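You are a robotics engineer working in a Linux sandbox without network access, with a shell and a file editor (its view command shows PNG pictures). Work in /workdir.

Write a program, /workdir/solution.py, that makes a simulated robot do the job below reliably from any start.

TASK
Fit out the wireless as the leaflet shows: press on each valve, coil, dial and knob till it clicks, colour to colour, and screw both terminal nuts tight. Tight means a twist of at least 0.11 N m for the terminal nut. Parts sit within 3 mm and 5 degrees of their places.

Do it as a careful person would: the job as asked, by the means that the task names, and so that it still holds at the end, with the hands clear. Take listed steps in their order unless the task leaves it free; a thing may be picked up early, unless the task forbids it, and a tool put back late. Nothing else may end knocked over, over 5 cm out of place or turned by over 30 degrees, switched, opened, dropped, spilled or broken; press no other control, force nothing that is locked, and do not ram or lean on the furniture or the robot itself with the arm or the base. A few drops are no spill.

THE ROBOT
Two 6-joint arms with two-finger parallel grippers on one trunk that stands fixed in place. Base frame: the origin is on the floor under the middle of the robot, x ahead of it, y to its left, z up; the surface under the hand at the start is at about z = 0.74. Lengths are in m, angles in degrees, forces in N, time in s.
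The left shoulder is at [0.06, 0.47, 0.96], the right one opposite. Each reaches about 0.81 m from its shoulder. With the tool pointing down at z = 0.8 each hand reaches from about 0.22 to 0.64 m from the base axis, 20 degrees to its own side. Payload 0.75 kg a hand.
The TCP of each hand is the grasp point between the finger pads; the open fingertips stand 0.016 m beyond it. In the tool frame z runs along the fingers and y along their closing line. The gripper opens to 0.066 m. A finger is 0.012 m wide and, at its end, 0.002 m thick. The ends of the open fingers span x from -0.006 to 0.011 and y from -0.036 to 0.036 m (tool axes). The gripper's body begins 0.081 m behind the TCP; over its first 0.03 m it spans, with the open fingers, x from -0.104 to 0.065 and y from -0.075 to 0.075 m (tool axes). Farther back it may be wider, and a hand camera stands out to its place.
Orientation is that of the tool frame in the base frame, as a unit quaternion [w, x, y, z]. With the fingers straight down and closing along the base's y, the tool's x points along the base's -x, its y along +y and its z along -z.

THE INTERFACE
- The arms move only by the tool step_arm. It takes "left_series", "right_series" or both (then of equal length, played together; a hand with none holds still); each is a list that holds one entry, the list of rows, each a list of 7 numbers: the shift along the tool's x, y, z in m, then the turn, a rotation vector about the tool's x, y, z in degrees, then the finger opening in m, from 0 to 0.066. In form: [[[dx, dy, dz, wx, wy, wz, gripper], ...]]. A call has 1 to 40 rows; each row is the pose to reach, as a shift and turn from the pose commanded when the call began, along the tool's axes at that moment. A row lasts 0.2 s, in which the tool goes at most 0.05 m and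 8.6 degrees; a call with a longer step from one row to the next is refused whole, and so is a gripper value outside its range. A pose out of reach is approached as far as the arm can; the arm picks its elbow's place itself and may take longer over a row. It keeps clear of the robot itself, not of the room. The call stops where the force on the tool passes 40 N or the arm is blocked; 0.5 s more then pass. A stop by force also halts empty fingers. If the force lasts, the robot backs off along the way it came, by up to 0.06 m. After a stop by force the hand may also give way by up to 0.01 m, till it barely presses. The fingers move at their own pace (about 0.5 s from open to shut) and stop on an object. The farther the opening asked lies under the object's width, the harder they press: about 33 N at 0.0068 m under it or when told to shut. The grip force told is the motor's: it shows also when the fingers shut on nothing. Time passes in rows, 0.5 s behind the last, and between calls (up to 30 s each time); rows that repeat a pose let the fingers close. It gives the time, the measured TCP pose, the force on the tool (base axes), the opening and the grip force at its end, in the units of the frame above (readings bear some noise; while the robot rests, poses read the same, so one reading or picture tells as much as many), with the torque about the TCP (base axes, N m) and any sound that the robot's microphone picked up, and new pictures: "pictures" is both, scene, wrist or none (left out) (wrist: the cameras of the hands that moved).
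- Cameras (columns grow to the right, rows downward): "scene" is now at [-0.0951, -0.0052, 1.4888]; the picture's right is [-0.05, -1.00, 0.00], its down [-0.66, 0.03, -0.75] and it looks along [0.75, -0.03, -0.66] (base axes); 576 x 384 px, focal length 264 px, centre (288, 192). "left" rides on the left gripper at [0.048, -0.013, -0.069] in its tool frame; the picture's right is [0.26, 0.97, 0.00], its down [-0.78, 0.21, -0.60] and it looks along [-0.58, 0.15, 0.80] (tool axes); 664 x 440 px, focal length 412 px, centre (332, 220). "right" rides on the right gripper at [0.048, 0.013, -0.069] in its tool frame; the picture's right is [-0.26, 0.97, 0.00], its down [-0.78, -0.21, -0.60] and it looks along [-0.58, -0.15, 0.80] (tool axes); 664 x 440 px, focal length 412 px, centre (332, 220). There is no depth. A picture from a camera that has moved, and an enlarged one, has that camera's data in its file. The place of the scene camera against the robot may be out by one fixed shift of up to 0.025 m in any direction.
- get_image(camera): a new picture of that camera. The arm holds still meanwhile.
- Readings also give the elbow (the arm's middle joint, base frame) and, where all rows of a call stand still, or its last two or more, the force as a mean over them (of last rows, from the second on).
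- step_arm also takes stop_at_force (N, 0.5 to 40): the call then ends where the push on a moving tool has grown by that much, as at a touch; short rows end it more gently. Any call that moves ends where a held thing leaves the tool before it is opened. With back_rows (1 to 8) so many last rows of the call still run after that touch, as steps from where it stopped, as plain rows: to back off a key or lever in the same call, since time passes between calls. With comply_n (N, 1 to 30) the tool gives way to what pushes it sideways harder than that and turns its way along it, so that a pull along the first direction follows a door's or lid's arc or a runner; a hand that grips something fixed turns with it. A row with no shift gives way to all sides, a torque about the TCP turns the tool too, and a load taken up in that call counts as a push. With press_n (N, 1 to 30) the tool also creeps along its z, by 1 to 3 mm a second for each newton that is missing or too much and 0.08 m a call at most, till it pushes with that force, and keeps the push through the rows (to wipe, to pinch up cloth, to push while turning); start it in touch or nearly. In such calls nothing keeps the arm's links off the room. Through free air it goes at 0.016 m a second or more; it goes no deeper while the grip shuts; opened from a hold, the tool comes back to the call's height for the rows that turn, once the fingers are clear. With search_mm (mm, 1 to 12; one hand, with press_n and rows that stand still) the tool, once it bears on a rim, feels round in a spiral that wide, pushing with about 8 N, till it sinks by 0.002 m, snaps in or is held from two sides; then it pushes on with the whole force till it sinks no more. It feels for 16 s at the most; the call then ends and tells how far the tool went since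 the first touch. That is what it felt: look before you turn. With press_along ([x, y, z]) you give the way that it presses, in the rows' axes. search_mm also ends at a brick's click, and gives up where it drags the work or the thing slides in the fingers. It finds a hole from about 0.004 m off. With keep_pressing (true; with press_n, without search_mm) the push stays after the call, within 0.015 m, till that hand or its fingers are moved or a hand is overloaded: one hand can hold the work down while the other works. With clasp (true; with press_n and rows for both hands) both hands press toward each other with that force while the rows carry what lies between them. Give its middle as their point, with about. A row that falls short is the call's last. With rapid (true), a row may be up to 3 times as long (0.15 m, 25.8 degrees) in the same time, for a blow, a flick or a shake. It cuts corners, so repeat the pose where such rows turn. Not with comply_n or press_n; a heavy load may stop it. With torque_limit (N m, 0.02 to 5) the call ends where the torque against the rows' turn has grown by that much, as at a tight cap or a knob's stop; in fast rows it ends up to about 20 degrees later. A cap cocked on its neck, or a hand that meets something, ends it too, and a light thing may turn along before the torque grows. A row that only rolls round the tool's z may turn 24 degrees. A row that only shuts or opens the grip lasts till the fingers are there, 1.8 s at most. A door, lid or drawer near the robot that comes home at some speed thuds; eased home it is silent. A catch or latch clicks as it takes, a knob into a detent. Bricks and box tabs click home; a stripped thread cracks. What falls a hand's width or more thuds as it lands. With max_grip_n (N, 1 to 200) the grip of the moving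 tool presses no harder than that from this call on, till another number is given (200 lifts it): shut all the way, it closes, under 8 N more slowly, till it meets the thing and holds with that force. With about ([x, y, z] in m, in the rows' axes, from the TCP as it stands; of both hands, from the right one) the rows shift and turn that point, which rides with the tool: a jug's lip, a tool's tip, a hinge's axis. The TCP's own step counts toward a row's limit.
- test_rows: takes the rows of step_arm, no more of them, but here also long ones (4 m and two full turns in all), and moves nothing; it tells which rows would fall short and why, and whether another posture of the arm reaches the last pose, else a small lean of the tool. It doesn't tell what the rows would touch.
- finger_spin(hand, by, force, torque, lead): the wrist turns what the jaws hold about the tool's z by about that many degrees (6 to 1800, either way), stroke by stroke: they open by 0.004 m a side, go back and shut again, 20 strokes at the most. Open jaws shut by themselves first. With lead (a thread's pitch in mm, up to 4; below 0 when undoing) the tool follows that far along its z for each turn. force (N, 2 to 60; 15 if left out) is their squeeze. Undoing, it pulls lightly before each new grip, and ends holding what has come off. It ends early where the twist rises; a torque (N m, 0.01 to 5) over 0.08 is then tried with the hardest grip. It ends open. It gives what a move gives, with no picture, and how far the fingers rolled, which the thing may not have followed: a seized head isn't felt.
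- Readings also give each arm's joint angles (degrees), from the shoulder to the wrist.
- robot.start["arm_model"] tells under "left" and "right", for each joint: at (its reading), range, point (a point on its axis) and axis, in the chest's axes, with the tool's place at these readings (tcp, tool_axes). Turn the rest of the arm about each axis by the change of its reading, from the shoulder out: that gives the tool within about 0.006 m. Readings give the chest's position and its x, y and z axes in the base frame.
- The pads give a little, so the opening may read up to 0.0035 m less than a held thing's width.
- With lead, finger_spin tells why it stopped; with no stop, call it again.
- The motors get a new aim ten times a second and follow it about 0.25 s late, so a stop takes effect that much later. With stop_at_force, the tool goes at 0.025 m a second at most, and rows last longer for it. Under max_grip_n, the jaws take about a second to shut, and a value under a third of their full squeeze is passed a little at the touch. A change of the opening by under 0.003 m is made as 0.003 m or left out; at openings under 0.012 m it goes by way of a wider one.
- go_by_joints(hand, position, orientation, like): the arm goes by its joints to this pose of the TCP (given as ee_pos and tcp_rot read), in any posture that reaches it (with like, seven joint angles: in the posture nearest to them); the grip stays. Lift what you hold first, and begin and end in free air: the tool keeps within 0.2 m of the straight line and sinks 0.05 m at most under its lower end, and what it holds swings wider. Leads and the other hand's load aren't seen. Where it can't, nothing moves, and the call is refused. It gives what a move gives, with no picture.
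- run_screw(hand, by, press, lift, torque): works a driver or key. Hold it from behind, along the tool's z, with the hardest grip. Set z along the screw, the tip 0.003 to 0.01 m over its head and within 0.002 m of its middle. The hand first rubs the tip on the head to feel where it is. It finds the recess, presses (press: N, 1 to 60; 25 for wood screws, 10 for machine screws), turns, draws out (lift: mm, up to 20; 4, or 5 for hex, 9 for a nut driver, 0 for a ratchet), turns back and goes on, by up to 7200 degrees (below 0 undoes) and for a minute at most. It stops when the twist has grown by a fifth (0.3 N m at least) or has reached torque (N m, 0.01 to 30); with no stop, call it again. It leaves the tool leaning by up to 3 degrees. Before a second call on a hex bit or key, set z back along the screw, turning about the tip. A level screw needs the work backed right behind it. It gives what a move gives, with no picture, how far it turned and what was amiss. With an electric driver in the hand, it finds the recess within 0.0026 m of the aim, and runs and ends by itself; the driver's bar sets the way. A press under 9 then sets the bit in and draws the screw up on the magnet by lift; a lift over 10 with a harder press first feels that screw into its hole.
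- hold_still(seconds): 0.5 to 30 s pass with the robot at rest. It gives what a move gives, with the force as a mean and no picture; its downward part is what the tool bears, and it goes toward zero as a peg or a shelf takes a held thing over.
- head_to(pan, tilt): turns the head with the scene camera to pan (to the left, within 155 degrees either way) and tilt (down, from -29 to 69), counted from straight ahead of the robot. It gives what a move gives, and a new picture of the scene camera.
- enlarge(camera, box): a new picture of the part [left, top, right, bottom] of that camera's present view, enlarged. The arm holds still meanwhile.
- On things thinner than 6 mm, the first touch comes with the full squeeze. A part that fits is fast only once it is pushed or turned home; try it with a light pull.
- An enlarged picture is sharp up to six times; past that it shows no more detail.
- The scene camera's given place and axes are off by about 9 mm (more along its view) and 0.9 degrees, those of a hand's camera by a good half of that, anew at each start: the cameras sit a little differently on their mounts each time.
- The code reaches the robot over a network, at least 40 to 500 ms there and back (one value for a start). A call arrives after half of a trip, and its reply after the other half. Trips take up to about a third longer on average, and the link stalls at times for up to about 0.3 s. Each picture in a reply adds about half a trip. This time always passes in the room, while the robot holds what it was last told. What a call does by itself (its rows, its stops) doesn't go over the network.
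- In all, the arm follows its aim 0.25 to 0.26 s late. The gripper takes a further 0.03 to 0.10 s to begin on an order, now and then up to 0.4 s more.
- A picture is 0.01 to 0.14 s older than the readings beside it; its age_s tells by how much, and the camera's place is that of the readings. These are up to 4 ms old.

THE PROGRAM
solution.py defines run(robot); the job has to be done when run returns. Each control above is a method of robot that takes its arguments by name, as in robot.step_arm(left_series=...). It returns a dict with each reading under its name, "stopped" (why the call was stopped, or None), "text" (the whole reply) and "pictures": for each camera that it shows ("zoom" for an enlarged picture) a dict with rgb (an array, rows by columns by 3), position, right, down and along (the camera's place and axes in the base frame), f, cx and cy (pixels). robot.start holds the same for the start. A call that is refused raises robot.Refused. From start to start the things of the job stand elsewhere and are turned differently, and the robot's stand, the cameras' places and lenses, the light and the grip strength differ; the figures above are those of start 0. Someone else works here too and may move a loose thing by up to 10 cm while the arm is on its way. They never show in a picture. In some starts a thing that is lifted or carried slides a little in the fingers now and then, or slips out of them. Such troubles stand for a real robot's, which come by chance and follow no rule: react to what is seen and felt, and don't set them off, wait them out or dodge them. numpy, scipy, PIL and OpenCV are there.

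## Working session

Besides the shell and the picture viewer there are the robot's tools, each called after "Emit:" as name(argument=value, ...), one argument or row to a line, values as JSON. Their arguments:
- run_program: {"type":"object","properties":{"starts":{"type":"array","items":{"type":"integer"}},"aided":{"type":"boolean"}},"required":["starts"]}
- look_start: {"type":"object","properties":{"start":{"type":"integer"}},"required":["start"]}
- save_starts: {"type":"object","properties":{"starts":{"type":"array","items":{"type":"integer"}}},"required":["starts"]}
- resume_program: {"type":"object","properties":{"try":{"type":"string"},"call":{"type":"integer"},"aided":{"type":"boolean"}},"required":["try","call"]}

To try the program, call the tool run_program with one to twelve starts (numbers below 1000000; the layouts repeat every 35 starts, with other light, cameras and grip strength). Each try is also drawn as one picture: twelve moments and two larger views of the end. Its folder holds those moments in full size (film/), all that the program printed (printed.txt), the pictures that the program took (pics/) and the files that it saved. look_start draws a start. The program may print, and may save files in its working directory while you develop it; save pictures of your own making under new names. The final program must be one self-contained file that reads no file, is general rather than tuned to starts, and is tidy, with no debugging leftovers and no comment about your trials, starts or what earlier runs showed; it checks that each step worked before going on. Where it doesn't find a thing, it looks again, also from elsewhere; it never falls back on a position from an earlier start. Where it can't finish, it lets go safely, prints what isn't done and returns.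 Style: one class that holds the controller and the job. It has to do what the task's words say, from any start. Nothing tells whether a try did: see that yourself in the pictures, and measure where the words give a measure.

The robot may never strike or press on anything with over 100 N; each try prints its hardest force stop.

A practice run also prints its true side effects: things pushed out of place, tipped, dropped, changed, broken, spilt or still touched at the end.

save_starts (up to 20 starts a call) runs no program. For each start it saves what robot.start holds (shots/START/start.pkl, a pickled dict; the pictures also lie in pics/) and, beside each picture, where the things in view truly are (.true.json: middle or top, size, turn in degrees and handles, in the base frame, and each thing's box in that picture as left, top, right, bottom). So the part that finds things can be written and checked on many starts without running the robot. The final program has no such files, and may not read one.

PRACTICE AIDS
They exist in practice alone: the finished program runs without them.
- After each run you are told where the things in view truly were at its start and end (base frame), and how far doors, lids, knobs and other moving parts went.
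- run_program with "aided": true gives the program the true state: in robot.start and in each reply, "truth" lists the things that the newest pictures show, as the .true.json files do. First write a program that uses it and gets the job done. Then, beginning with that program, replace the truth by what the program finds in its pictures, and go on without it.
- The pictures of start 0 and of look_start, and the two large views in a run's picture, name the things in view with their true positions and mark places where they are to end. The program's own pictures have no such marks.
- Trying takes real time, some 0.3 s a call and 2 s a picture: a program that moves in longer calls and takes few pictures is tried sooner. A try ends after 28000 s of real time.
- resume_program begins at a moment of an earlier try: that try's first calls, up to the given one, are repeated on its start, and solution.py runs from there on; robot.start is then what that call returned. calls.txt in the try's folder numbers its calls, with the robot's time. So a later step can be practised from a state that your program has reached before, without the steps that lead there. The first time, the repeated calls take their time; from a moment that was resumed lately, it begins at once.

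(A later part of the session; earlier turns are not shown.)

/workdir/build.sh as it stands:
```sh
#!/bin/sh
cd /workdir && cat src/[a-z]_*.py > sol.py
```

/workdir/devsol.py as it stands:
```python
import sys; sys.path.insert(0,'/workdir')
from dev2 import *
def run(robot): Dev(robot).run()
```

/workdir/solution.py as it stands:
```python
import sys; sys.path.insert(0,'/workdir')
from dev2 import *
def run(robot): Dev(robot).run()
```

```bash
cd /workdir; cat src/e_sight.py src/f_find.py
```

```text
    # ------------------------------------------------------------ seeing

    def camera(self, hand):
        """The place and axes of a hand's camera in the tool frame."""
        (t, R), error = self.mount[hand], self.state[CAMERA[hand]]
        return t + error[:3], exp(error[3:]) @ R

    def in_hand(self):
        """The held part in the tool frame."""
        (kind, t, R), error = self.held, self.state[IN_HAND]
        return Part(kind, t + error[:3], exp(error[3:]) @ R)

    def carrying(self):
        """The held part in the base frame."""
        (p, axes), (kind, t, R) = self.pose(self.holder), self.in_hand()
        return Part(kind, p + axes @ t, axes @ R)

    def forget(self, block, doubt):
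        self.doubt[block] = self.doubt[:, block] = 0
        self.doubt[block, block] = doubt

    def jostle(self, by, hand):
        """Allow for the wireless and a hand having been pushed by about that much."""
        self.doubt[WIRELESS, WIRELESS] += np.diag([by, by, 4 * by]) ** 2
        self.doubt[PLAY[hand], PLAY[hand]] += np.eye(6) * by**2

    def age(self, hand):
        """Let the play that was last seen in the joints fade with the way they have gone since."""
        q, k = self.joints(hand), PLAY[hand]
        keep = np.exp(-np.linalg.norm(q - self.last_seen[hand]) / 0.8 - 0.01)
        self.state[k] *= keep
        self.doubt[k] *= keep
        self.doubt[:, k] *= keep
        self.doubt[k, k] += np.diag(PLAY_SIZE**2) * (1 - keep**2)
        self.last_seen[hand] = q

    def eye(self, camera):
        """The place and axes of a camera in the base frame."""
        if camera == "scene":
            return self.head.t + self.state[HEAD][:3], exp(self.state[HEAD][3:]) @ self.head.R
        (p, axes), (t, R) = self.pose(camera), self.camera(camera)
        return p + axes @ t, axes @ R

    def view(self, camera, picture):
        return view_of(picture, *self.eye(camera))

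    def picture(self, camera, at=None, zoom=1.0):
        """A new picture, enlarged round a point by zoom."""
        if camera in SIDE:
            self.age(camera)
        if zoom == 1:
            return self.call("get_image", camera=camera)["pictures"][camera]
        whole = self.view(camera, self.robot.start["pictures"][camera])
        half = np.array(whole.rgb.shape[1::-1]) / (2 * zoom)
        middle = np.clip(project(whole, at), half, (2 * zoom - 1) * half)
        return self.call("enlarge", camera=camera, box=np.r_[middle - half, middle + half].astype(int).tolist())["pictures"]["zoom"]

    def hands_in(self, camera):
        """Clouds of points that stand in a camera's way: its own fingers, and the other hands and forearms."""
        hulls = []
        for hand in SIDE:
            (p, R), points = self.pose(hand), hand_points(hand, self.width(hand))
            hulls += [p + part @ R.T for part in finger_hulls(self.width(hand))]
            if hand != camera:
                joint = lattice(*[[-0.03, 0.03]] * 3)
                hulls += [p + points[points[:, 2] < -0.06] @ R.T, np.vstack([p - HAND * R[:, 2] + joint, self.reply[hand + "_elbow"] + joint])]
        return hulls

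    def seeming(self, camera, t):
        """How errors in the state make a thing at t seem shifted and turned to a camera."""
        H, from_eye = np.zeros((6, STATES)), -carried(t - self.eye(camera)[0])
        if camera == "scene":
            H[:, HEAD] = from_eye
        else:
            p, R, J = forward(camera, self.posture(camera))
            H[:, OFFSET[camera]] = H[:, PLAY[camera]] = -carried(t - p) @ J
            H[:, CAMERA[camera]] = from_eye @ np.kron(np.eye(2), R)
        return H

    def swaying(self, t):
        """How errors in the state shift and turn the held part at t."""
        p, R, J = forward(self.holder, self.posture(self.holder))
        H = np.zeros((6, STATES))
        H[:, OFFSET[self.holder]] = H[:, PLAY[self.holder]] = carried(t - p) @ J
        H[:, IN_HAND] = np.kron(np.eye(2), R)
        return H

    def correct(self, expect, outline, blur, agree, least=16):
        """Fit that many points of an outline and take the result into the state; a surprising fit has to agree better.

        expect() gives the view, the thing's pose, and how errors in the state bear on that pose.
        """
        before = self.state.copy()
        for final in (False, True):
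            view, t, R, H = expect()
            expected = H @ self.doubt @ H.T + blur
            fit, firm = locate(view, outline, t, R, expected * 4, least), np.linalg.inv(expected)
            if fit is None or fit.agree < agree + min(0.15, 10 / fit.count, 0.006 * fit.shift @ firm @ fit.shift):
                self.state = before
                return None
            gain = self.doubt @ H.T @ firm
            self.state += gain @ fit.shift
            if final or np.abs(fit.shift * [1, 1, 1, 0.2, 0.2, 0.2]).max() < 0.006:
                self.doubt -= gain @ (expected - np.linalg.inv(fit.weight / 4 + firm)) @ gain.T
                return fit

    def fitted_hulls(self):
        return [t + body_of(kind) @ R.T for kind, t, R in (self.on_panel(place, place.kind.home) for place in self.fitted)]

    def hidden_by_parts(self):
        """The pillars of the fitted parts in the frame of the wireless."""
        return [(x, y + dy, r + 1, PANEL - 1, PANEL + kind.home * 1000 + top + 1)
                for kind, (x, y) in self.fitted for dy, r, top in kind.pillars]

    def see_wireless(self, camera, picture):
        """Fit the wireless to a picture; failing that, try whether the arm's waist has gone through its backlash."""

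        def expect():
            t, R = self.wireless()
            H, hulls = self.seeming(camera, t), self.hands_in(camera)
            H[[0, 1, 5], WIRELESS] = np.eye(3)
            if self.holder:
                kind, at, axes = self.carrying()
                hulls.append(at + body_of(kind) @ axes.T)
            return blinded(self.view(camera, picture), hulls), t, R, H

        see = partial(self.correct, expect, partial(wireless_outline, pillars=self.hidden_by_parts()), spread(0.1, 0.03))
        fit = see(0.5)
        for swing in BACKLASH if camera in SIDE and fit is None else ():
            self.state[PLAY[camera].start] += swing
            if fit := see(0.56, 60):
                break
            self.state[PLAY[camera].start] -= swing
        return fit

    def see_held(self, camera, picture):
        def expect():
            (_, t, R), view = self.carrying(), self.view(camera, picture)
            across = self.pose(self.holder)[1][:, 1]
            hulls = [hull for hull in self.hands_in(camera) if ((hull - t) @ across * ((view.t - t) @ across)).max() > 0]
            hulls += [hull for hull in self.fitted_hulls() if (hull.mean(0) - t)[:2] @ (view.t - t)[:2] > 0]
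            return blinded(view, [] if own else hulls), t, R, self.seeming(camera, t) + self.swaying(t)

        def outline(eye):
            table = kind.outline(eye)
            return table[table[:, 2] > sunk * 1000 + 2]

        (kind, foot, _), own = self.carrying(), camera == self.holder
        rims = [self.on_panel(place, kind.meets).t - foot for place in PLACES if place.kind is kind and kind.tall]
        sunk, top = max((rim[2] for rim in rims if np.linalg.norm(rim) < 0.025), default=-1), kind.pillars[0][2]
        lever, ray = carried(-top / 2000 * UP), np.r_[foot - self.eye(camera)[0], 0, 0, 0]
        blur = lever @ spread(0.2, 0.8 if own else 70 / top) @ lever.T + np.outer(ray, ray) * (0.015 if own else 0.5 / top) ** 2
        return self.correct(expect, outline, blur, 0.5 if own else 0.54)

    def see_fingers(self, hand):
        """Find where the camera sits on the hand, from the fingers at two openings."""
        sights, (t, R) = [], MOUNT[hand]
        for opening in (0.03, WIDEST):
            picture = self.set_fingers(hand, opening, pictures="wrist")["pictures"][hand]
            sights.append((view_of(picture, t, R), partial(finger_outline, self.width(hand))))
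        pose = np.zeros(3), np.eye(3), spread(4, 0.4)
        depths = np.outer(np.arange(-0.012, 0.013, 0.003), np.r_[R[:, 2], 0, 0, 0])
        fit = max((align(sights, *pose, vote(*sight, *pose, 70, depths)[1]) for sight in sights), key=lambda fit: fit.agree)
        if fit.agree > 0.55:
            self.mount[hand] = fit.R.T @ (t - fit.t), fit.R.T @ R
        return fit.agree > 0.55

    def viewpoint(self, hand, point, distance, lean, heading):
        """The tool pose at which the hand's camera looks at a point from that distance, leaning more if it must."""
        t, axes = MOUNT[hand]
        for lean in np.arange(lean, 1.2, 0.05):
            R = tool_axes(heading, lean)
            p = point - R @ (t + distance * axes[:, 2])
            if stretch(hand, p, R) < 0.575:
                break
        return p, R

    def find_wireless(self):
        """Search the head's picture for the wireless, which faces the robot more or less; gives that picture."""
        for tilt in (48, 42, 54):
            if self.head is None or tilt != 48:
                self.head = view_of(self.call("head_to", pan=0, tilt=tilt)["pictures"]["scene"])
            t, R = self.wireless()[0], turn(2, -np.pi / 2)
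            picture = self.picture("scene", t - [0.04, 0, 0], 2.8)
            if self.doubt[WIRELESS, WIRELESS].any() and self.see_wireless("scene", picture):
                return picture
            outline, headings = partial(wireless_outline, pillars=self.hidden_by_parts()), np.radians(np.arange(-40, 41, 4))
            found = vote(self.view("scene", picture), outline, t, R, spread([100, 100, 1], [0.1, 0.1, 4]), 96, np.outer(headings, ROLL))[1]
            self.state[WIRELESS] = *(t + found[:3])[:2], azimuth(R[:, 0]) + found[5]
            self.forget(WIRELESS, np.diag([0.04, 0.04, 0.05]) ** 2)
            if self.see_wireless("scene", picture):
                return picture
        raise RuntimeError("the wireless is not to be seen")

    def calibrate(self, hand):
        """Look at the wireless from several postures, to learn the errors of the arm's joints."""
        good = 0
        for lean, distance, swing in ((20, 0.33, 0), (25, 0.26, 30), (50, 0.28, 0), (10, 0.24, -25), (30, 0.36, 15), (15, 0.3, -10)):
            t, R = self.wireless()
            point = t + R @ [-0.04 * SIDE[hand], 0.01, 0.06 + max(0.0, np.radians(lean - 35) * distance)]
            heading = azimuth(point - SHOULDER[hand]) + np.radians(swing) * SIDE[hand]
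            self.travel(hand, inverse(hand, *self.viewpoint(hand, point, distance, np.radians(lean), heading)))
            good += self.see_wireless(hand, self.picture(hand)) is not None
            if good == 4:
                self.calibrated.append(hand)
                return self.park(hand)
        raise RuntimeError(f"the {hand} camera does not see the wireless")

    # ------------------------------------------------------------ finding the loose parts

    def clear_view(self, camera, picture):
        """A view without the hands and the parts that are on the wireless."""
        return blinded(self.view(camera, picture), self.hands_in(camera) + self.fitted_hulls())

    def ground(self, view):
        """The points of the table and the panel that a view shows."""
        (t, R), (rows, columns) = self.wireless(), view.rgb.shape[:2]
        pixels = lattice(np.arange(0, columns, 3), np.arange(0, rows, 3), [0])[:, :2]
        rays = np.c_[(pixels - view.c) / view.f, np.ones(len(pixels))] @ view.R.T
        rays /= np.minimum(rays[:, 2:], -1e-3)
        low, high = (np.c_[view.t[:2] + rays[:, :2] * (z - view.t[2]), np.full(len(rays), z)] for z in (TABLE, TABLE + PANEL / 1000))
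        under, panel = ((np.abs((points - t) @ R[:, :2]) < FOOTPRINT).all(1) for points in (low, high))
        table = ~panel & ~under & (np.abs(low[:, :2] - [0.54, 0]) < [0.33, 0.58]).all(1)
        table &= (low[:, 0] < t[0] + 0.22) | (np.abs(low[:, 1] - t[1]) > 0.2)
        return np.vstack([low[table], high[panel]])

    def survey_views(self):
        """Views of the table, first from the head and then from the hands."""
        yield self.clear_view("scene", self.find_wireless())
        for side in SIDE.values():
            yield self.clear_view("scene", self.picture("scene", np.array([0.5, 0.3 * side, TABLE]), 780 / self.head.f))
        for x, y, swing in ((0.62, 0.3, -30), (0.62, 0.32, 35), (0.42, 0.25, 0), (0.55, 0.05, 0)):
            for hand, side in SIDE.items():
                point = np.array([x, y * side, TABLE])
                heading = azimuth(point - SHOULDER[hand]) + np.radians(swing) * side
                self.travel(hand, inverse(hand, *self.viewpoint(hand, point, 0.34, 0.1, heading)))
                view = self.clear_view(hand, self.picture(hand))
                self.park(hand)
                yield view

    def missing(self):
        """The kinds of the parts that are neither on the wireless nor known on the table."""
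        kinds = [place.kind for place in PLACES if place not in self.fitted]
        for part in self.loose:
            kinds.remove(part.kind)
        return kinds

    def survey(self, least=3):
        """Find all the loose parts anew, in that many views or more."""
        self.park_both()
        kinds, found = {place.kind for place in PLACES if place not in self.fitted}, []
        for count, view in enumerate(self.survey_views(), 1):
            found += spot(view, kinds, self.ground(view))
            self.loose = []
            for _, part in sorted(found, key=lambda scored: -scored[0]):
                if part.kind in self.missing() and all(np.linalg.norm(part.t - other.t) > 0.022 for other in self.loose):
                    self.loose.append(part)
            if count >= least and not self.missing():
                break

    def vantages(self, hand, part, heading):
        """Roomy tool poses in which a hand's camera has a part in plain sight, looking about along a heading."""
        top, points, options = part.kind.pillars[0][2] / 1000, hand_points(hand, WIDEST), []
        target, pillars, others = part.t + top / 3 * UP, self.pillars(), self.pillars(part)
        for back, lean, swing in lattice([0, 0.04, 0.08, 0.14], [-0.4, -0.1, 0.2, 0.4, 0.6], np.arange(-3, 4) * 0.3):
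            p, R = self.viewpoint(hand, target, 0.17 + top + back, lean, heading + swing)
            hidden = self.clearance(np.linspace(target, p + R @ MOUNT[hand][0], 16)[2:], others) < 0.008
            cost = (back / 0.04) ** 2 + (1 + R[2, 2]) * 30 + 2 * (lean < 0) + (swing / 0.3) ** 2 + 10 * hidden
            options.append((cost + self.strain(hand, p - 0.015 * UP, R, points, pillars), swing, (p, R)))
        return best_apart(options, np.inf)

    def inspect(self, hand, part, heading):
        """Look at a part and its neighbours from close by; gives the part as it is now seen."""
        k = next(k for k, other in enumerate(self.loose) if other is part)
        self.opening[hand] = WIDEST
        for pose in self.vantages(hand, part, heading)[:3]:
            self.travel(hand, inverse(hand, *pose))
            view = self.clear_view(hand, self.picture(hand))
            seen = [settle(view, other, 8, 15) or (0, None) for other in self.loose]
            if seen[k][0] > 0.52:
                self.loose = [new if agree > 0.6 or old is part else old for old, (agree, new) in zip(self.loose, seen)]
                return self.loose[k]
        raise RuntimeError(f"the {part.kind.name} is not where it was")

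    def seems_gone(self, part):
        """Whether the head has a clear view of a part's place and does not see the part there."""
        agree, seen = settle(self.clear_view("scene", self.picture("scene", part.t + 0.03 * UP, 6.0)), part, 5, 10) or (0, None)
        return seen is not None and agree < 0.4
```

```bash
cd /workdir; cat src/g_plan.py src/h_job.py src/z_run.py
```

```text
    # ------------------------------------------------------------ planning

    def grip_pose(self, part, lean, heading):
        """The tool pose at which a part is held; a leaning hand holds it higher, to keep its tips off the ground."""
        R = tool_axes(heading, lean)
        return part.t + (part.kind.grip + 0.005 * min(lean, 0.5)) * UP - R @ PINCH, R

    def strain(self, hand, p, R, points, pillars, reserve=0.0):
        """The cost of a tool pose, from the arm's stretch, the wrist's posture, the room round the hand and the shoulder's way."""
        reach = stretch(hand, p, R)
        if not 0.26 < reach < 0.601:
            return np.inf
        gap, q = self.clearance(p + points @ R.T, pillars, 0.015 * (points[:, 2] > -0.012)), seed(hand, p, R)
        _, shoulder, _, _, wrist, _ = q - self.state[OFFSET[hand]]
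        if gap < 0.001 or shoulder > LOWEST or wrist > 2.1:
            return np.inf
        lack = np.array([reach - 0.53, 0.016 - gap, shoulder + 0.06 + reserve - LOWEST, 0.1 - abs(wrist)]) / [0.025, 0.003, 0.02, 0.06]
        return (np.maximum(lack, 0) ** 2).sum() + 1.5 * q[3] ** 2

    def grips(self, hand, part, but=None, taking=False):
        """For each lean, the least cost of holding a part as it stands, and the heading that gives it.

        A flat part turns to fit the fingers that take it, and has a little play on its pins. Pressing takes a reserve of way.
        """
        radial, pillars = azimuth(part.t - SHOULDER[hand]), self.pillars(but)
        points = hand_points(hand, min(WIDEST, part.kind.width + (0.016 if taking else 0.009)))
        if part.kind.flat:
            skews = np.arange(-5, 6) * np.radians(5 if taking else 1.2)
            headings, extra = half_turns_off(azimuth(part.R[:, 1])) + skews, (skews / (0.1 if taking else 0.022)) ** 2
        else:
            swings = np.radians(np.arange(-90, 91, 10))
            headings, extra = radial + swings, swings**2
        costs = np.array([[self.strain(hand, *self.grip_pose(part, lean, heading), points, pillars, 0 if taking else 0.04)
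                           for heading in headings] for lean in LEANS]) + extra + LEANS[:, None] ** 2
        return costs.min(1), headings[costs.argmin(1)]

    def transfer(self, hand, part, pick, goal, put):
        """The best grasp for taking a part to where goal stands, given the grips at both ends."""
        costs = pick[0] + put[0] + self.wary[hand]
        k = costs.argmin()
        return Grasp(costs[k], hand, part, LEANS[k], pick[1][k], goal, turn(2, put[1][k] - np.pi / 2 * part.kind.flat))

    def free_spots(self, kind):
        """Parts of a kind at the roomiest spots before the wireless, where one may be set down to be taken afresh."""
        pillars, foot = self.pillars(), body_of(kind) * [1, 1, 0]
        for y in (0.0, 0.14, -0.14):
            spots = lattice([0.38, 0.35, 0.32], y + np.array([0, 0.03, -0.03]), [TABLE])
            room = np.array([min(0.045, self.room(t + foot, pillars)) for t in spots])
            if room.max() > 0.025:
                yield Part(kind, spots[room.argmax()], turn(2, -np.pi / 2))

    def plan(self, place):
        """Choose a part for a place and a grasp that takes it there, or first to a spot where it is better got at."""
        parts = [part for part in self.loose if part.kind is place.kind]
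        if not parts:
            raise RuntimeError(f"no {place.kind.name} is to be seen")
        places = [place] + [other for other in PLACES if other.kind is place.kind and other not in self.fitted + [place]]
        picks = [{hand: self.grips(hand, part, part, True) for hand in SIDE} for part in parts]
        puts = [{hand: self.grips(hand, self.on_panel(other, other.kind.home), other) for hand in SIDE} for other in places]
        spots = [(spot, {hand: self.grips(hand, spot, None, True) for hand in SIDE}) for spot in self.free_spots(place.kind)]

        def best(part, pick, goal, put):
            return min((self.transfer(hand, part, pick[hand], goal, put[hand]) for hand in SIDE), key=lambda grasp: grasp.cost)

        def route(part, pick, other, put):
            goal = self.on_panel(other, other.kind.home)
            grasps = [best(part, pick, goal, put)]
            for spot, grips in spots:
                first = best(part, pick, spot, grips)
                grasps.append(first._replace(cost=first.cost + best(spot, grips, goal, put).cost + 12))
            return min(grasps, key=lambda grasp: grasp.cost)

        routes = [[route(part, pick, other, put) for part, pick in zip(parts, picks)] for other, put in zip(places, puts)]
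        costs = np.minimum([[grasp.cost for grasp in row] for row in routes], 1e3)
        costs[0] = costs[0] * 1.1 - 1e4
        grasp = routes[0][linear_sum_assignment(costs)[1][0]]
        if grasp.cost == np.inf:
            raise RuntimeError(f"no hand can get at the {place.kind.name}")
        return grasp

    def forecast(self, places):
        """What it would cost to fit these places in this order."""
        loose, fitted, total = self.loose, self.fitted, 0.0
        try:
            for place in places:
                grasp = self.plan(place)
                total += grasp.cost
                self.loose, self.fitted = [part for part in self.loose if part is not grasp.part], self.fitted + [place]
        except RuntimeError:
            total = np.inf
        self.loose, self.fitted = loose, fitted
        return total

    def in_order(self):
        """The places step by step as the leaflet shows them, each step from the end where the parts are best got at."""
        for step in LEAFLET:
            cost = self.forecast(step)
            yield from step[::-1] if cost > 20 and self.forecast(step[::-1]) < cost - 5 else step

    # ------------------------------------------------------------ handling the parts

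    def bring(self, goal, height=0.0):
        """The posture that has the held part that high over where goal stands."""
        (_, t, R), near = self.in_hand(), self.posture(self.holder)
        if np.linalg.norm(self.carrying().t - goal.t) > 0.05:
            return inverse(self.holder, goal.t + height * UP, goal.R @ R.T, t)
        return inverse(self.holder, goal.t + height * UP, goal.R @ R.T, t, 1.0 if goal.kind.flat else 0.02, near)

    def take(self, grasp):
        """Pick a part up as planned; gives where it is to go."""
        _, hand, part, lean, heading, goal, _ = grasp
        kind = part.kind
        place = next((place for place in PLACES if np.linalg.norm(self.on_panel(place).t - goal.t) < 0.012), None)
        for again in (False, True):
            part = self.inspect(hand, part, heading)
            pick, put = self.grips(hand, part, part, True), self.grips(hand, goal, place, place is None)
            cost, _, _, lean, heading, _, turned = self.transfer(hand, part, pick, goal, put)
            if cost == np.inf:
                raise RuntimeError(f"the {hand} hand cannot get at the {kind.name}")
            p, R = self.grip_pose(part, lean, heading)
            self.opening[hand] = min(WIDEST, kind.width + 0.016)
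            self.travel(hand, inverse(hand, p + (kind.pillars[0][2] / 1000 - kind.grip + 0.025) * UP, R))
            if again or not kind.tall or not self.seems_gone(part):
                break
        self.wary[hand] += 4 * (np.abs(LEANS - lean) < 0.1)
        self.loose = [other for other in self.loose if other is not part]
        self.move(hand, inverse(hand, p + 0.013 * UP, R, near=self.posture(hand)), step=0.006)
        for height in (0.005, 0.0):
            agree, seen = settle(self.view(hand, self.picture(hand)), part, 3, 5) or (0, None)
            if seen and agree < (0.2 if kind.tall else 0.35):
                raise RuntimeError(f"the {kind.name} is no longer where it was")
            if agree > 0.5:
                part = seen
            self.nudge(hand, PINCH, self.grip_pose(part, lean, heading)[0] + R @ PINCH + height * UP)
        self.close_on(hand, part)
        self.origin = Part(kind, np.r_[part.t[:2], TABLE], self.carrying().R)
        self.move(hand, shifted(hand, self.posture(hand), self.pose(hand)[0] + 0.02 * UP), step=0.006)
        self.check_grip()
        self.see_held(hand, self.picture(hand))
        return goal._replace(R=turned)

    def close_on(self, hand, part):
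        """Shut the fingers on a part that stands upright between them."""
        kind = part.kind
        self.set_fingers(hand, 0.0)
        if abs(self.width(hand) - kind.width) > 0.006:
            raise RuntimeError(f"the {kind.name} is not in the fingers")
        p, R = self.pose(hand)
        upright = R.T @ turn(2, azimuth(R[:, 1]) - np.pi / 2 * (1 + kind.flat))
        pinch = R.T @ (part.t + kind.grip * UP - p) * [1, 0, 1]
        self.holder, self.held = hand, Part(kind, pinch - kind.grip * upright[:, 2], upright)
        self.state[IN_HAND] = 0
        self.loosen()

    def regrip(self, hand, place):
        """Take a fresh hold of the part that sits loose on a place."""
        part = self.on_panel(place, place.kind.home + 0.001)
        self.ease(hand)
        for _ in range(2):
            self.nudge(hand, PINCH, part.t + (part.kind.grip + 0.003) * UP)
        self.close_on(hand, part)

    def loosen(self):
        """Allow for the part having shifted and pivoted between the pads."""
        lever = carried(self.in_hand().t - PINCH)
        self.forget(IN_HAND, lever @ spread([2.5, 0.5, 2.5], [1, 4, 1]) @ lever.T)

    def check_grip(self):
        if self.holder and self.width(self.holder) < self.held.kind.width - 0.008:
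            name, self.holder = self.held.kind.name, None
            raise RuntimeError(f"the {name} has slipped out")

    def let_go(self):
        """Open the fingers round the held part; gives it as it stands."""
        hand, part = self.holder, self.carrying()
        self.ease(hand, 0.8)
        self.set_fingers(hand, part.kind.width + 0.009)
        self.holder = None
        return part

    def set_down(self, goal):
        """Stand the held part on the table."""
        hand = self.holder
        self.travel(hand, self.bring(goal, 0.015))
        self.loosen()
        self.see_held(hand, self.picture(hand))
        self.move(hand, self.bring(goal, 0.008), step=0.004)
        for height in (0.003, -0.002):
            self.nudge(hand, self.in_hand().t, goal.t + height * UP, touch=height < 0)
        kind, t, R = self.let_go()
        self.loose.append(Part(kind, np.r_[t[:2], TABLE], turn(2, azimuth(R[:, 0]))))
        self.park(hand)

    def watch(self, place, choice):
        """Bring the free hand to one of the poses in which its camera sees a place from beside the hand that works there."""
        hand, target, pillars = OTHER[self.holder], self.on_panel(place, 0.012).t, self.pillars(place)
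        p, R = self.pose(self.holder)
        busy, sunk = p + hand_points(self.holder, self.width(self.holder)) @ R.T, self.carrying().t - target
        busy, own, options = np.vstack([busy - sunk + k * UP for k in (0, 0.025)]), hand_points(hand, WIDEST), []
        for distance, lean, swing in lattice([0.2, 0.25, 0.3], [0.25, 0.5], np.radians(np.arange(-75, 76, 15))):
            at, axes = self.viewpoint(hand, target, distance, lean, azimuth(target - SHOULDER[hand]) + swing)
            points, sight = at + own @ axes.T, np.linspace(target, at + axes @ MOUNT[hand][0], 16)[2:]
            gaps = np.array([cdist(points, busy).min() - 0.03, self.clearance(points, pillars) - 0.02,
                             cdist(sight, busy).min() - 0.005, self.clearance(sight, pillars)])
            cost = (np.maximum(0, 0.02 - gaps) ** 2).sum() / 0.005**2 + 3 * np.cos(azimuth(axes[:, 1]) - azimuth(R[:, 1])) ** 2
            if gaps[:2].min() > 0 and stretch(hand, at, axes) < 0.59:
                options.append((cost + 20 * distance + swing**2 + seed(hand, at, axes)[3] ** 2, swing, (at, axes)))
        poses = best_apart(options, 12)
        if not poses:
            raise RuntimeError("there is no room for the other hand to watch")
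        self.opening[hand] = WIDEST
        self.park(hand)
        self.travel(hand, inverse(hand, *poses[choice % len(poses)]))

    def look(self, place):
        """Look at the wireless and the held part from two or three sides, till a camera sees both."""
        self.check_grip()
        for push in PUSHES:
            self.loosen()
            self.jostle(push, self.holder)
            seen = []
            for camera, zoom in ((self.holder, 1.0), (OTHER[self.holder], 1.8), ("scene", 6.0)):
                if camera != "scene" or place.kind.tall or not all(seen[0]):
                    picture = self.picture(camera, self.carrying().t + 0.01 * UP, zoom)
                    wireless = self.see_wireless(camera, picture)
                    seen.append([wireless, (camera != "scene" or place.kind.tall) and self.see_held(camera, picture)])
            if any(map(all, seen)):
                return
        if not all(map(any, zip(*seen))):
            raise RuntimeError(f"the {place.kind.name} and its place are not both to be seen")

    def set_in(self, place, turned, feel):
        """Lower the held part onto its place, by sight alone or also by feel; tells whether it is seen to have gone on."""
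        hand, kind = self.holder, place.kind

        def goal():
            part = self.on_panel(place, kind.meets)
            return part._replace(R=part.R @ turned)

        def lower(height):
            self.nudge(hand, self.in_hand().t, goal().t + height * UP, touch=height < 0.001)
            return self.carrying().t - goal().t

        self.move(hand, self.bring(goal(), 0.02), self.bring(goal(), 0.015), step=0.004)
        lower(min(0.008, (self.carrying().t - goal().t)[2] - 0.002))
        self.look(place)
        off = self.carrying().t - goal().t
        for _ in range(4):
            if off[2] < 0.001 or off[2] < 0.0045 and np.linalg.norm(off[:2]) < 0.0006:
                break
            off = lower(min(0.0035, off[2] - 0.001))
        if feel:
            self.feel(hand)
        else:
            lower(-0.0025)
            lower(-0.0065)
        self.look(place)
        off = self.carrying().t - goal().t
        return off[2] < (-0.003 if kind is NUT else -0.0015) and np.linalg.norm(off[:2]) < 0.0045

    def press(self, place, clicks):
        """Press the held part home and let go, if need be with fresh holds; tells whether a click followed that many earlier ones."""
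        hand = self.holder
        for _ in range(3):
            for _ in range(12):
                force, height = self.reply[hand + "_ft_force"][2], (self.carrying().t - self.on_panel(place).t)[2]
                if self.clicks > clicks or force > (33 if height < 0.006 else 14) or self.push(hand, self.carrying().t, 3.0)["stopped"]:
                    break
            if self.clicks <= clicks and not -0.02 < height < 0.004:
                break
            self.let_go()
            if self.clicks > clicks:
                return True
            self.regrip(hand, place)
        return False

    def fit(self, place):
        """Fetch a part for a place and put it on."""
        for _ in range(3):
            goal = self.take(self.plan(place))
            if goal.t[2] > TABLE + 0.02:
                break
            self.set_down(goal)
        else:
            raise RuntimeError(f"the {place.kind.name} cannot be brought to its place")
        hand, clicks, turned = self.holder, self.clicks, self.wireless()[1].T @ goal.R
        self.travel(hand, self.bring(goal, place.kind.meets - place.kind.home + 0.026))
        self.watch(place, 0)
        self.look(place)
        for attempt in range(6):
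            if attempt % 2:
                self.watch(place, attempt // 2 + 1)
            if self.set_in(place, turned, attempt in (2, 4)) and (self.let_go() if place.kind is NUT else self.press(place, clicks)):
                return self.fitted.append(place)
        raise RuntimeError(f"the {place.kind.name} does not go onto its place")

    def sight_wireless(self, hand):
        """Take a hand's bearings on the wireless; gives the view."""
        picture = self.picture(hand)
        for push in PUSHES:
            self.jostle(push, hand)
            if self.see_wireless(hand, picture):
                return blinded(self.view(hand, picture), self.hands_in(hand))
        raise RuntimeError("the wireless is not where it was")

    def grip_nut(self, hand, place, tip, angle):
        """Roll the open hand to an angle and shut it on the nut that sits on a post, with the point tip on the nut's axis."""
        self.set_fingers(hand, 0.04)
        self.roll(hand, angle - self.aim[hand][5])
        if abs(angle) < 0.5:
            self.sight_wireless(hand)
        for _ in range(3):
            (p, R), target = self.pose(hand), self.on_panel(place, 0.016).t
            if np.linalg.norm((p + R @ tip - target) * [1, 1, 0.8]) < 0.002:
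                break
            self.nudge(hand, tip, target)
            self.ease(hand)
        self.set_fingers(hand, 0.0)
        if abs(self.width(hand) - NUT.width) > 0.004:
            raise RuntimeError("the terminal nut is not in the fingers")

    def tighten(self, hand):
        """Turn a gripped nut on in small steps; gives the twist that was reached, which includes the wrist's friction."""
        twists = [0.0, 0.0]
        while np.mean(twists[-2:]) < TIGHT and twists[-1] < 1.3 * TIGHT and self.aim[hand][5] < 0.5:
            twists.append(-np.dot(self.roll(hand, 0.05)[hand + "_wrist_torque"], self.pose(hand)[1][:, 2]))
        return max(np.mean(sorted(twists)[-2:]), max(twists) / 1.3)

    def screw(self, place):
        """Turn the nut that sits on a post down till it is tight."""
        nut, tip = self.on_panel(place, 0.016).t, PINCH * [0, 0, 1]
        hand = min(SIDE, key=lambda hand: np.linalg.norm(nut - SHOULDER[hand]))
        upright = (tool_axes(azimuth(nut - SHOULDER[hand]), lean) for lean in np.arange(0, 0.6, 0.01))
        R = next(R for R in upright if stretch(hand, nut - R @ tip, R) < 0.592)
        self.opening[hand] = 0.044
        self.travel(hand, inverse(hand, nut + 0.04 * UP, R, tip))
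        agree, seen = settle(self.sight_wireless(hand), self.on_panel(place, 0.009), 3, 0) or (0, None)
        if seen and agree < 0.4:
            self.fitted.remove(place)
            raise RuntimeError("the terminal nut is not on its post")
        self.move(hand, inverse(hand, self.on_panel(place, 0.022).t, R, tip), step=0.004)
        enough = TIGHT
        for _ in range(18):
            self.grip_nut(hand, place, tip, -STROKE / 2)
            if self.roll(hand, STROKE, torque_limit=0.08)["stopped"]:
                self.grip_nut(hand, place, PINCH, -0.3)
                twist = self.tighten(hand)
                if twist >= enough:
                    self.set_fingers(hand, 0.044)
                    return self.tight.append(place)
                enough = 0.8 * TIGHT if twist > 0.8 * TIGHT else TIGHT
        raise RuntimeError("the terminal nut does not get tight")

    # ------------------------------------------------------------ the job

    def withdraw(self):
        """Put back what is held, and take both hands away."""
        for hand in SIDE:
            if hand != self.holder and self.opening[hand] == 0:
                self.set_fingers(hand, self.width(hand) + 0.012)
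            q, (p, _) = self.posture(hand), self.pose(hand)
            if p[2] < 0.93:
                self.move(hand, shifted(hand, q, np.r_[p[:2], 0.95]), step=0.012)
            if hand != self.holder:
                self.park(hand)
        if self.holder:
            self.check_grip()
            self.set_down(self.origin)

    def prepare(self):
        """Empty the hands, learn the errors of the arms, and find everything."""
        self.withdraw()
        for hand in SIDE:
            if hand not in self.calibrated:
                self.see_fingers(hand)
                self.find_wireless()
                self.calibrate(hand)
        self.survey()
        self.ready = True

    def finish(self, place):
        if place not in self.fitted:
            self.fit(place)
        if place.kind is NUT:
            self.park_both()
            self.screw(place)

    def attempt(self, step, *args):
        """Take a step of the job, starting afresh after each mishap; tells whether it worked."""
        for _ in range(8):
            try:
                if not self.ready:
                    self.prepare()
                self.park_both()
                step(*args)
                return True
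            except (RuntimeError, self.robot.Refused) as mishap:
                print(f"Mishap: {mishap}.")
                self.ready = False
        return False

    def run(self):
        for place in self.in_order():
            self.attempt(self.finish, place)
            self.wary = {hand: 0 * LEANS for hand in SIDE}
        self.attempt(self.withdraw)
        undone = [f"{place.kind.name} not fitted" for place in PLACES if place not in self.fitted]
        undone += ["terminal nut not tight" for place in self.fitted if place.kind is NUT and place not in self.tight]
        print("Not done: " + "; ".join(undone) + "." if undone else "The wireless is fitted out.")

def run(robot):
    Fitter(robot).run()
```

```bash
cd /workdir; ./build.sh; cp devsol.py solution.py; python -c "import sol"; rm -rf src_036; cp -r src src_036; df -h /workdir | tail -1; du -sh runs
```

```text
/dev/vda        252G  8.3G   73G  11% /
6.2G	runs
```

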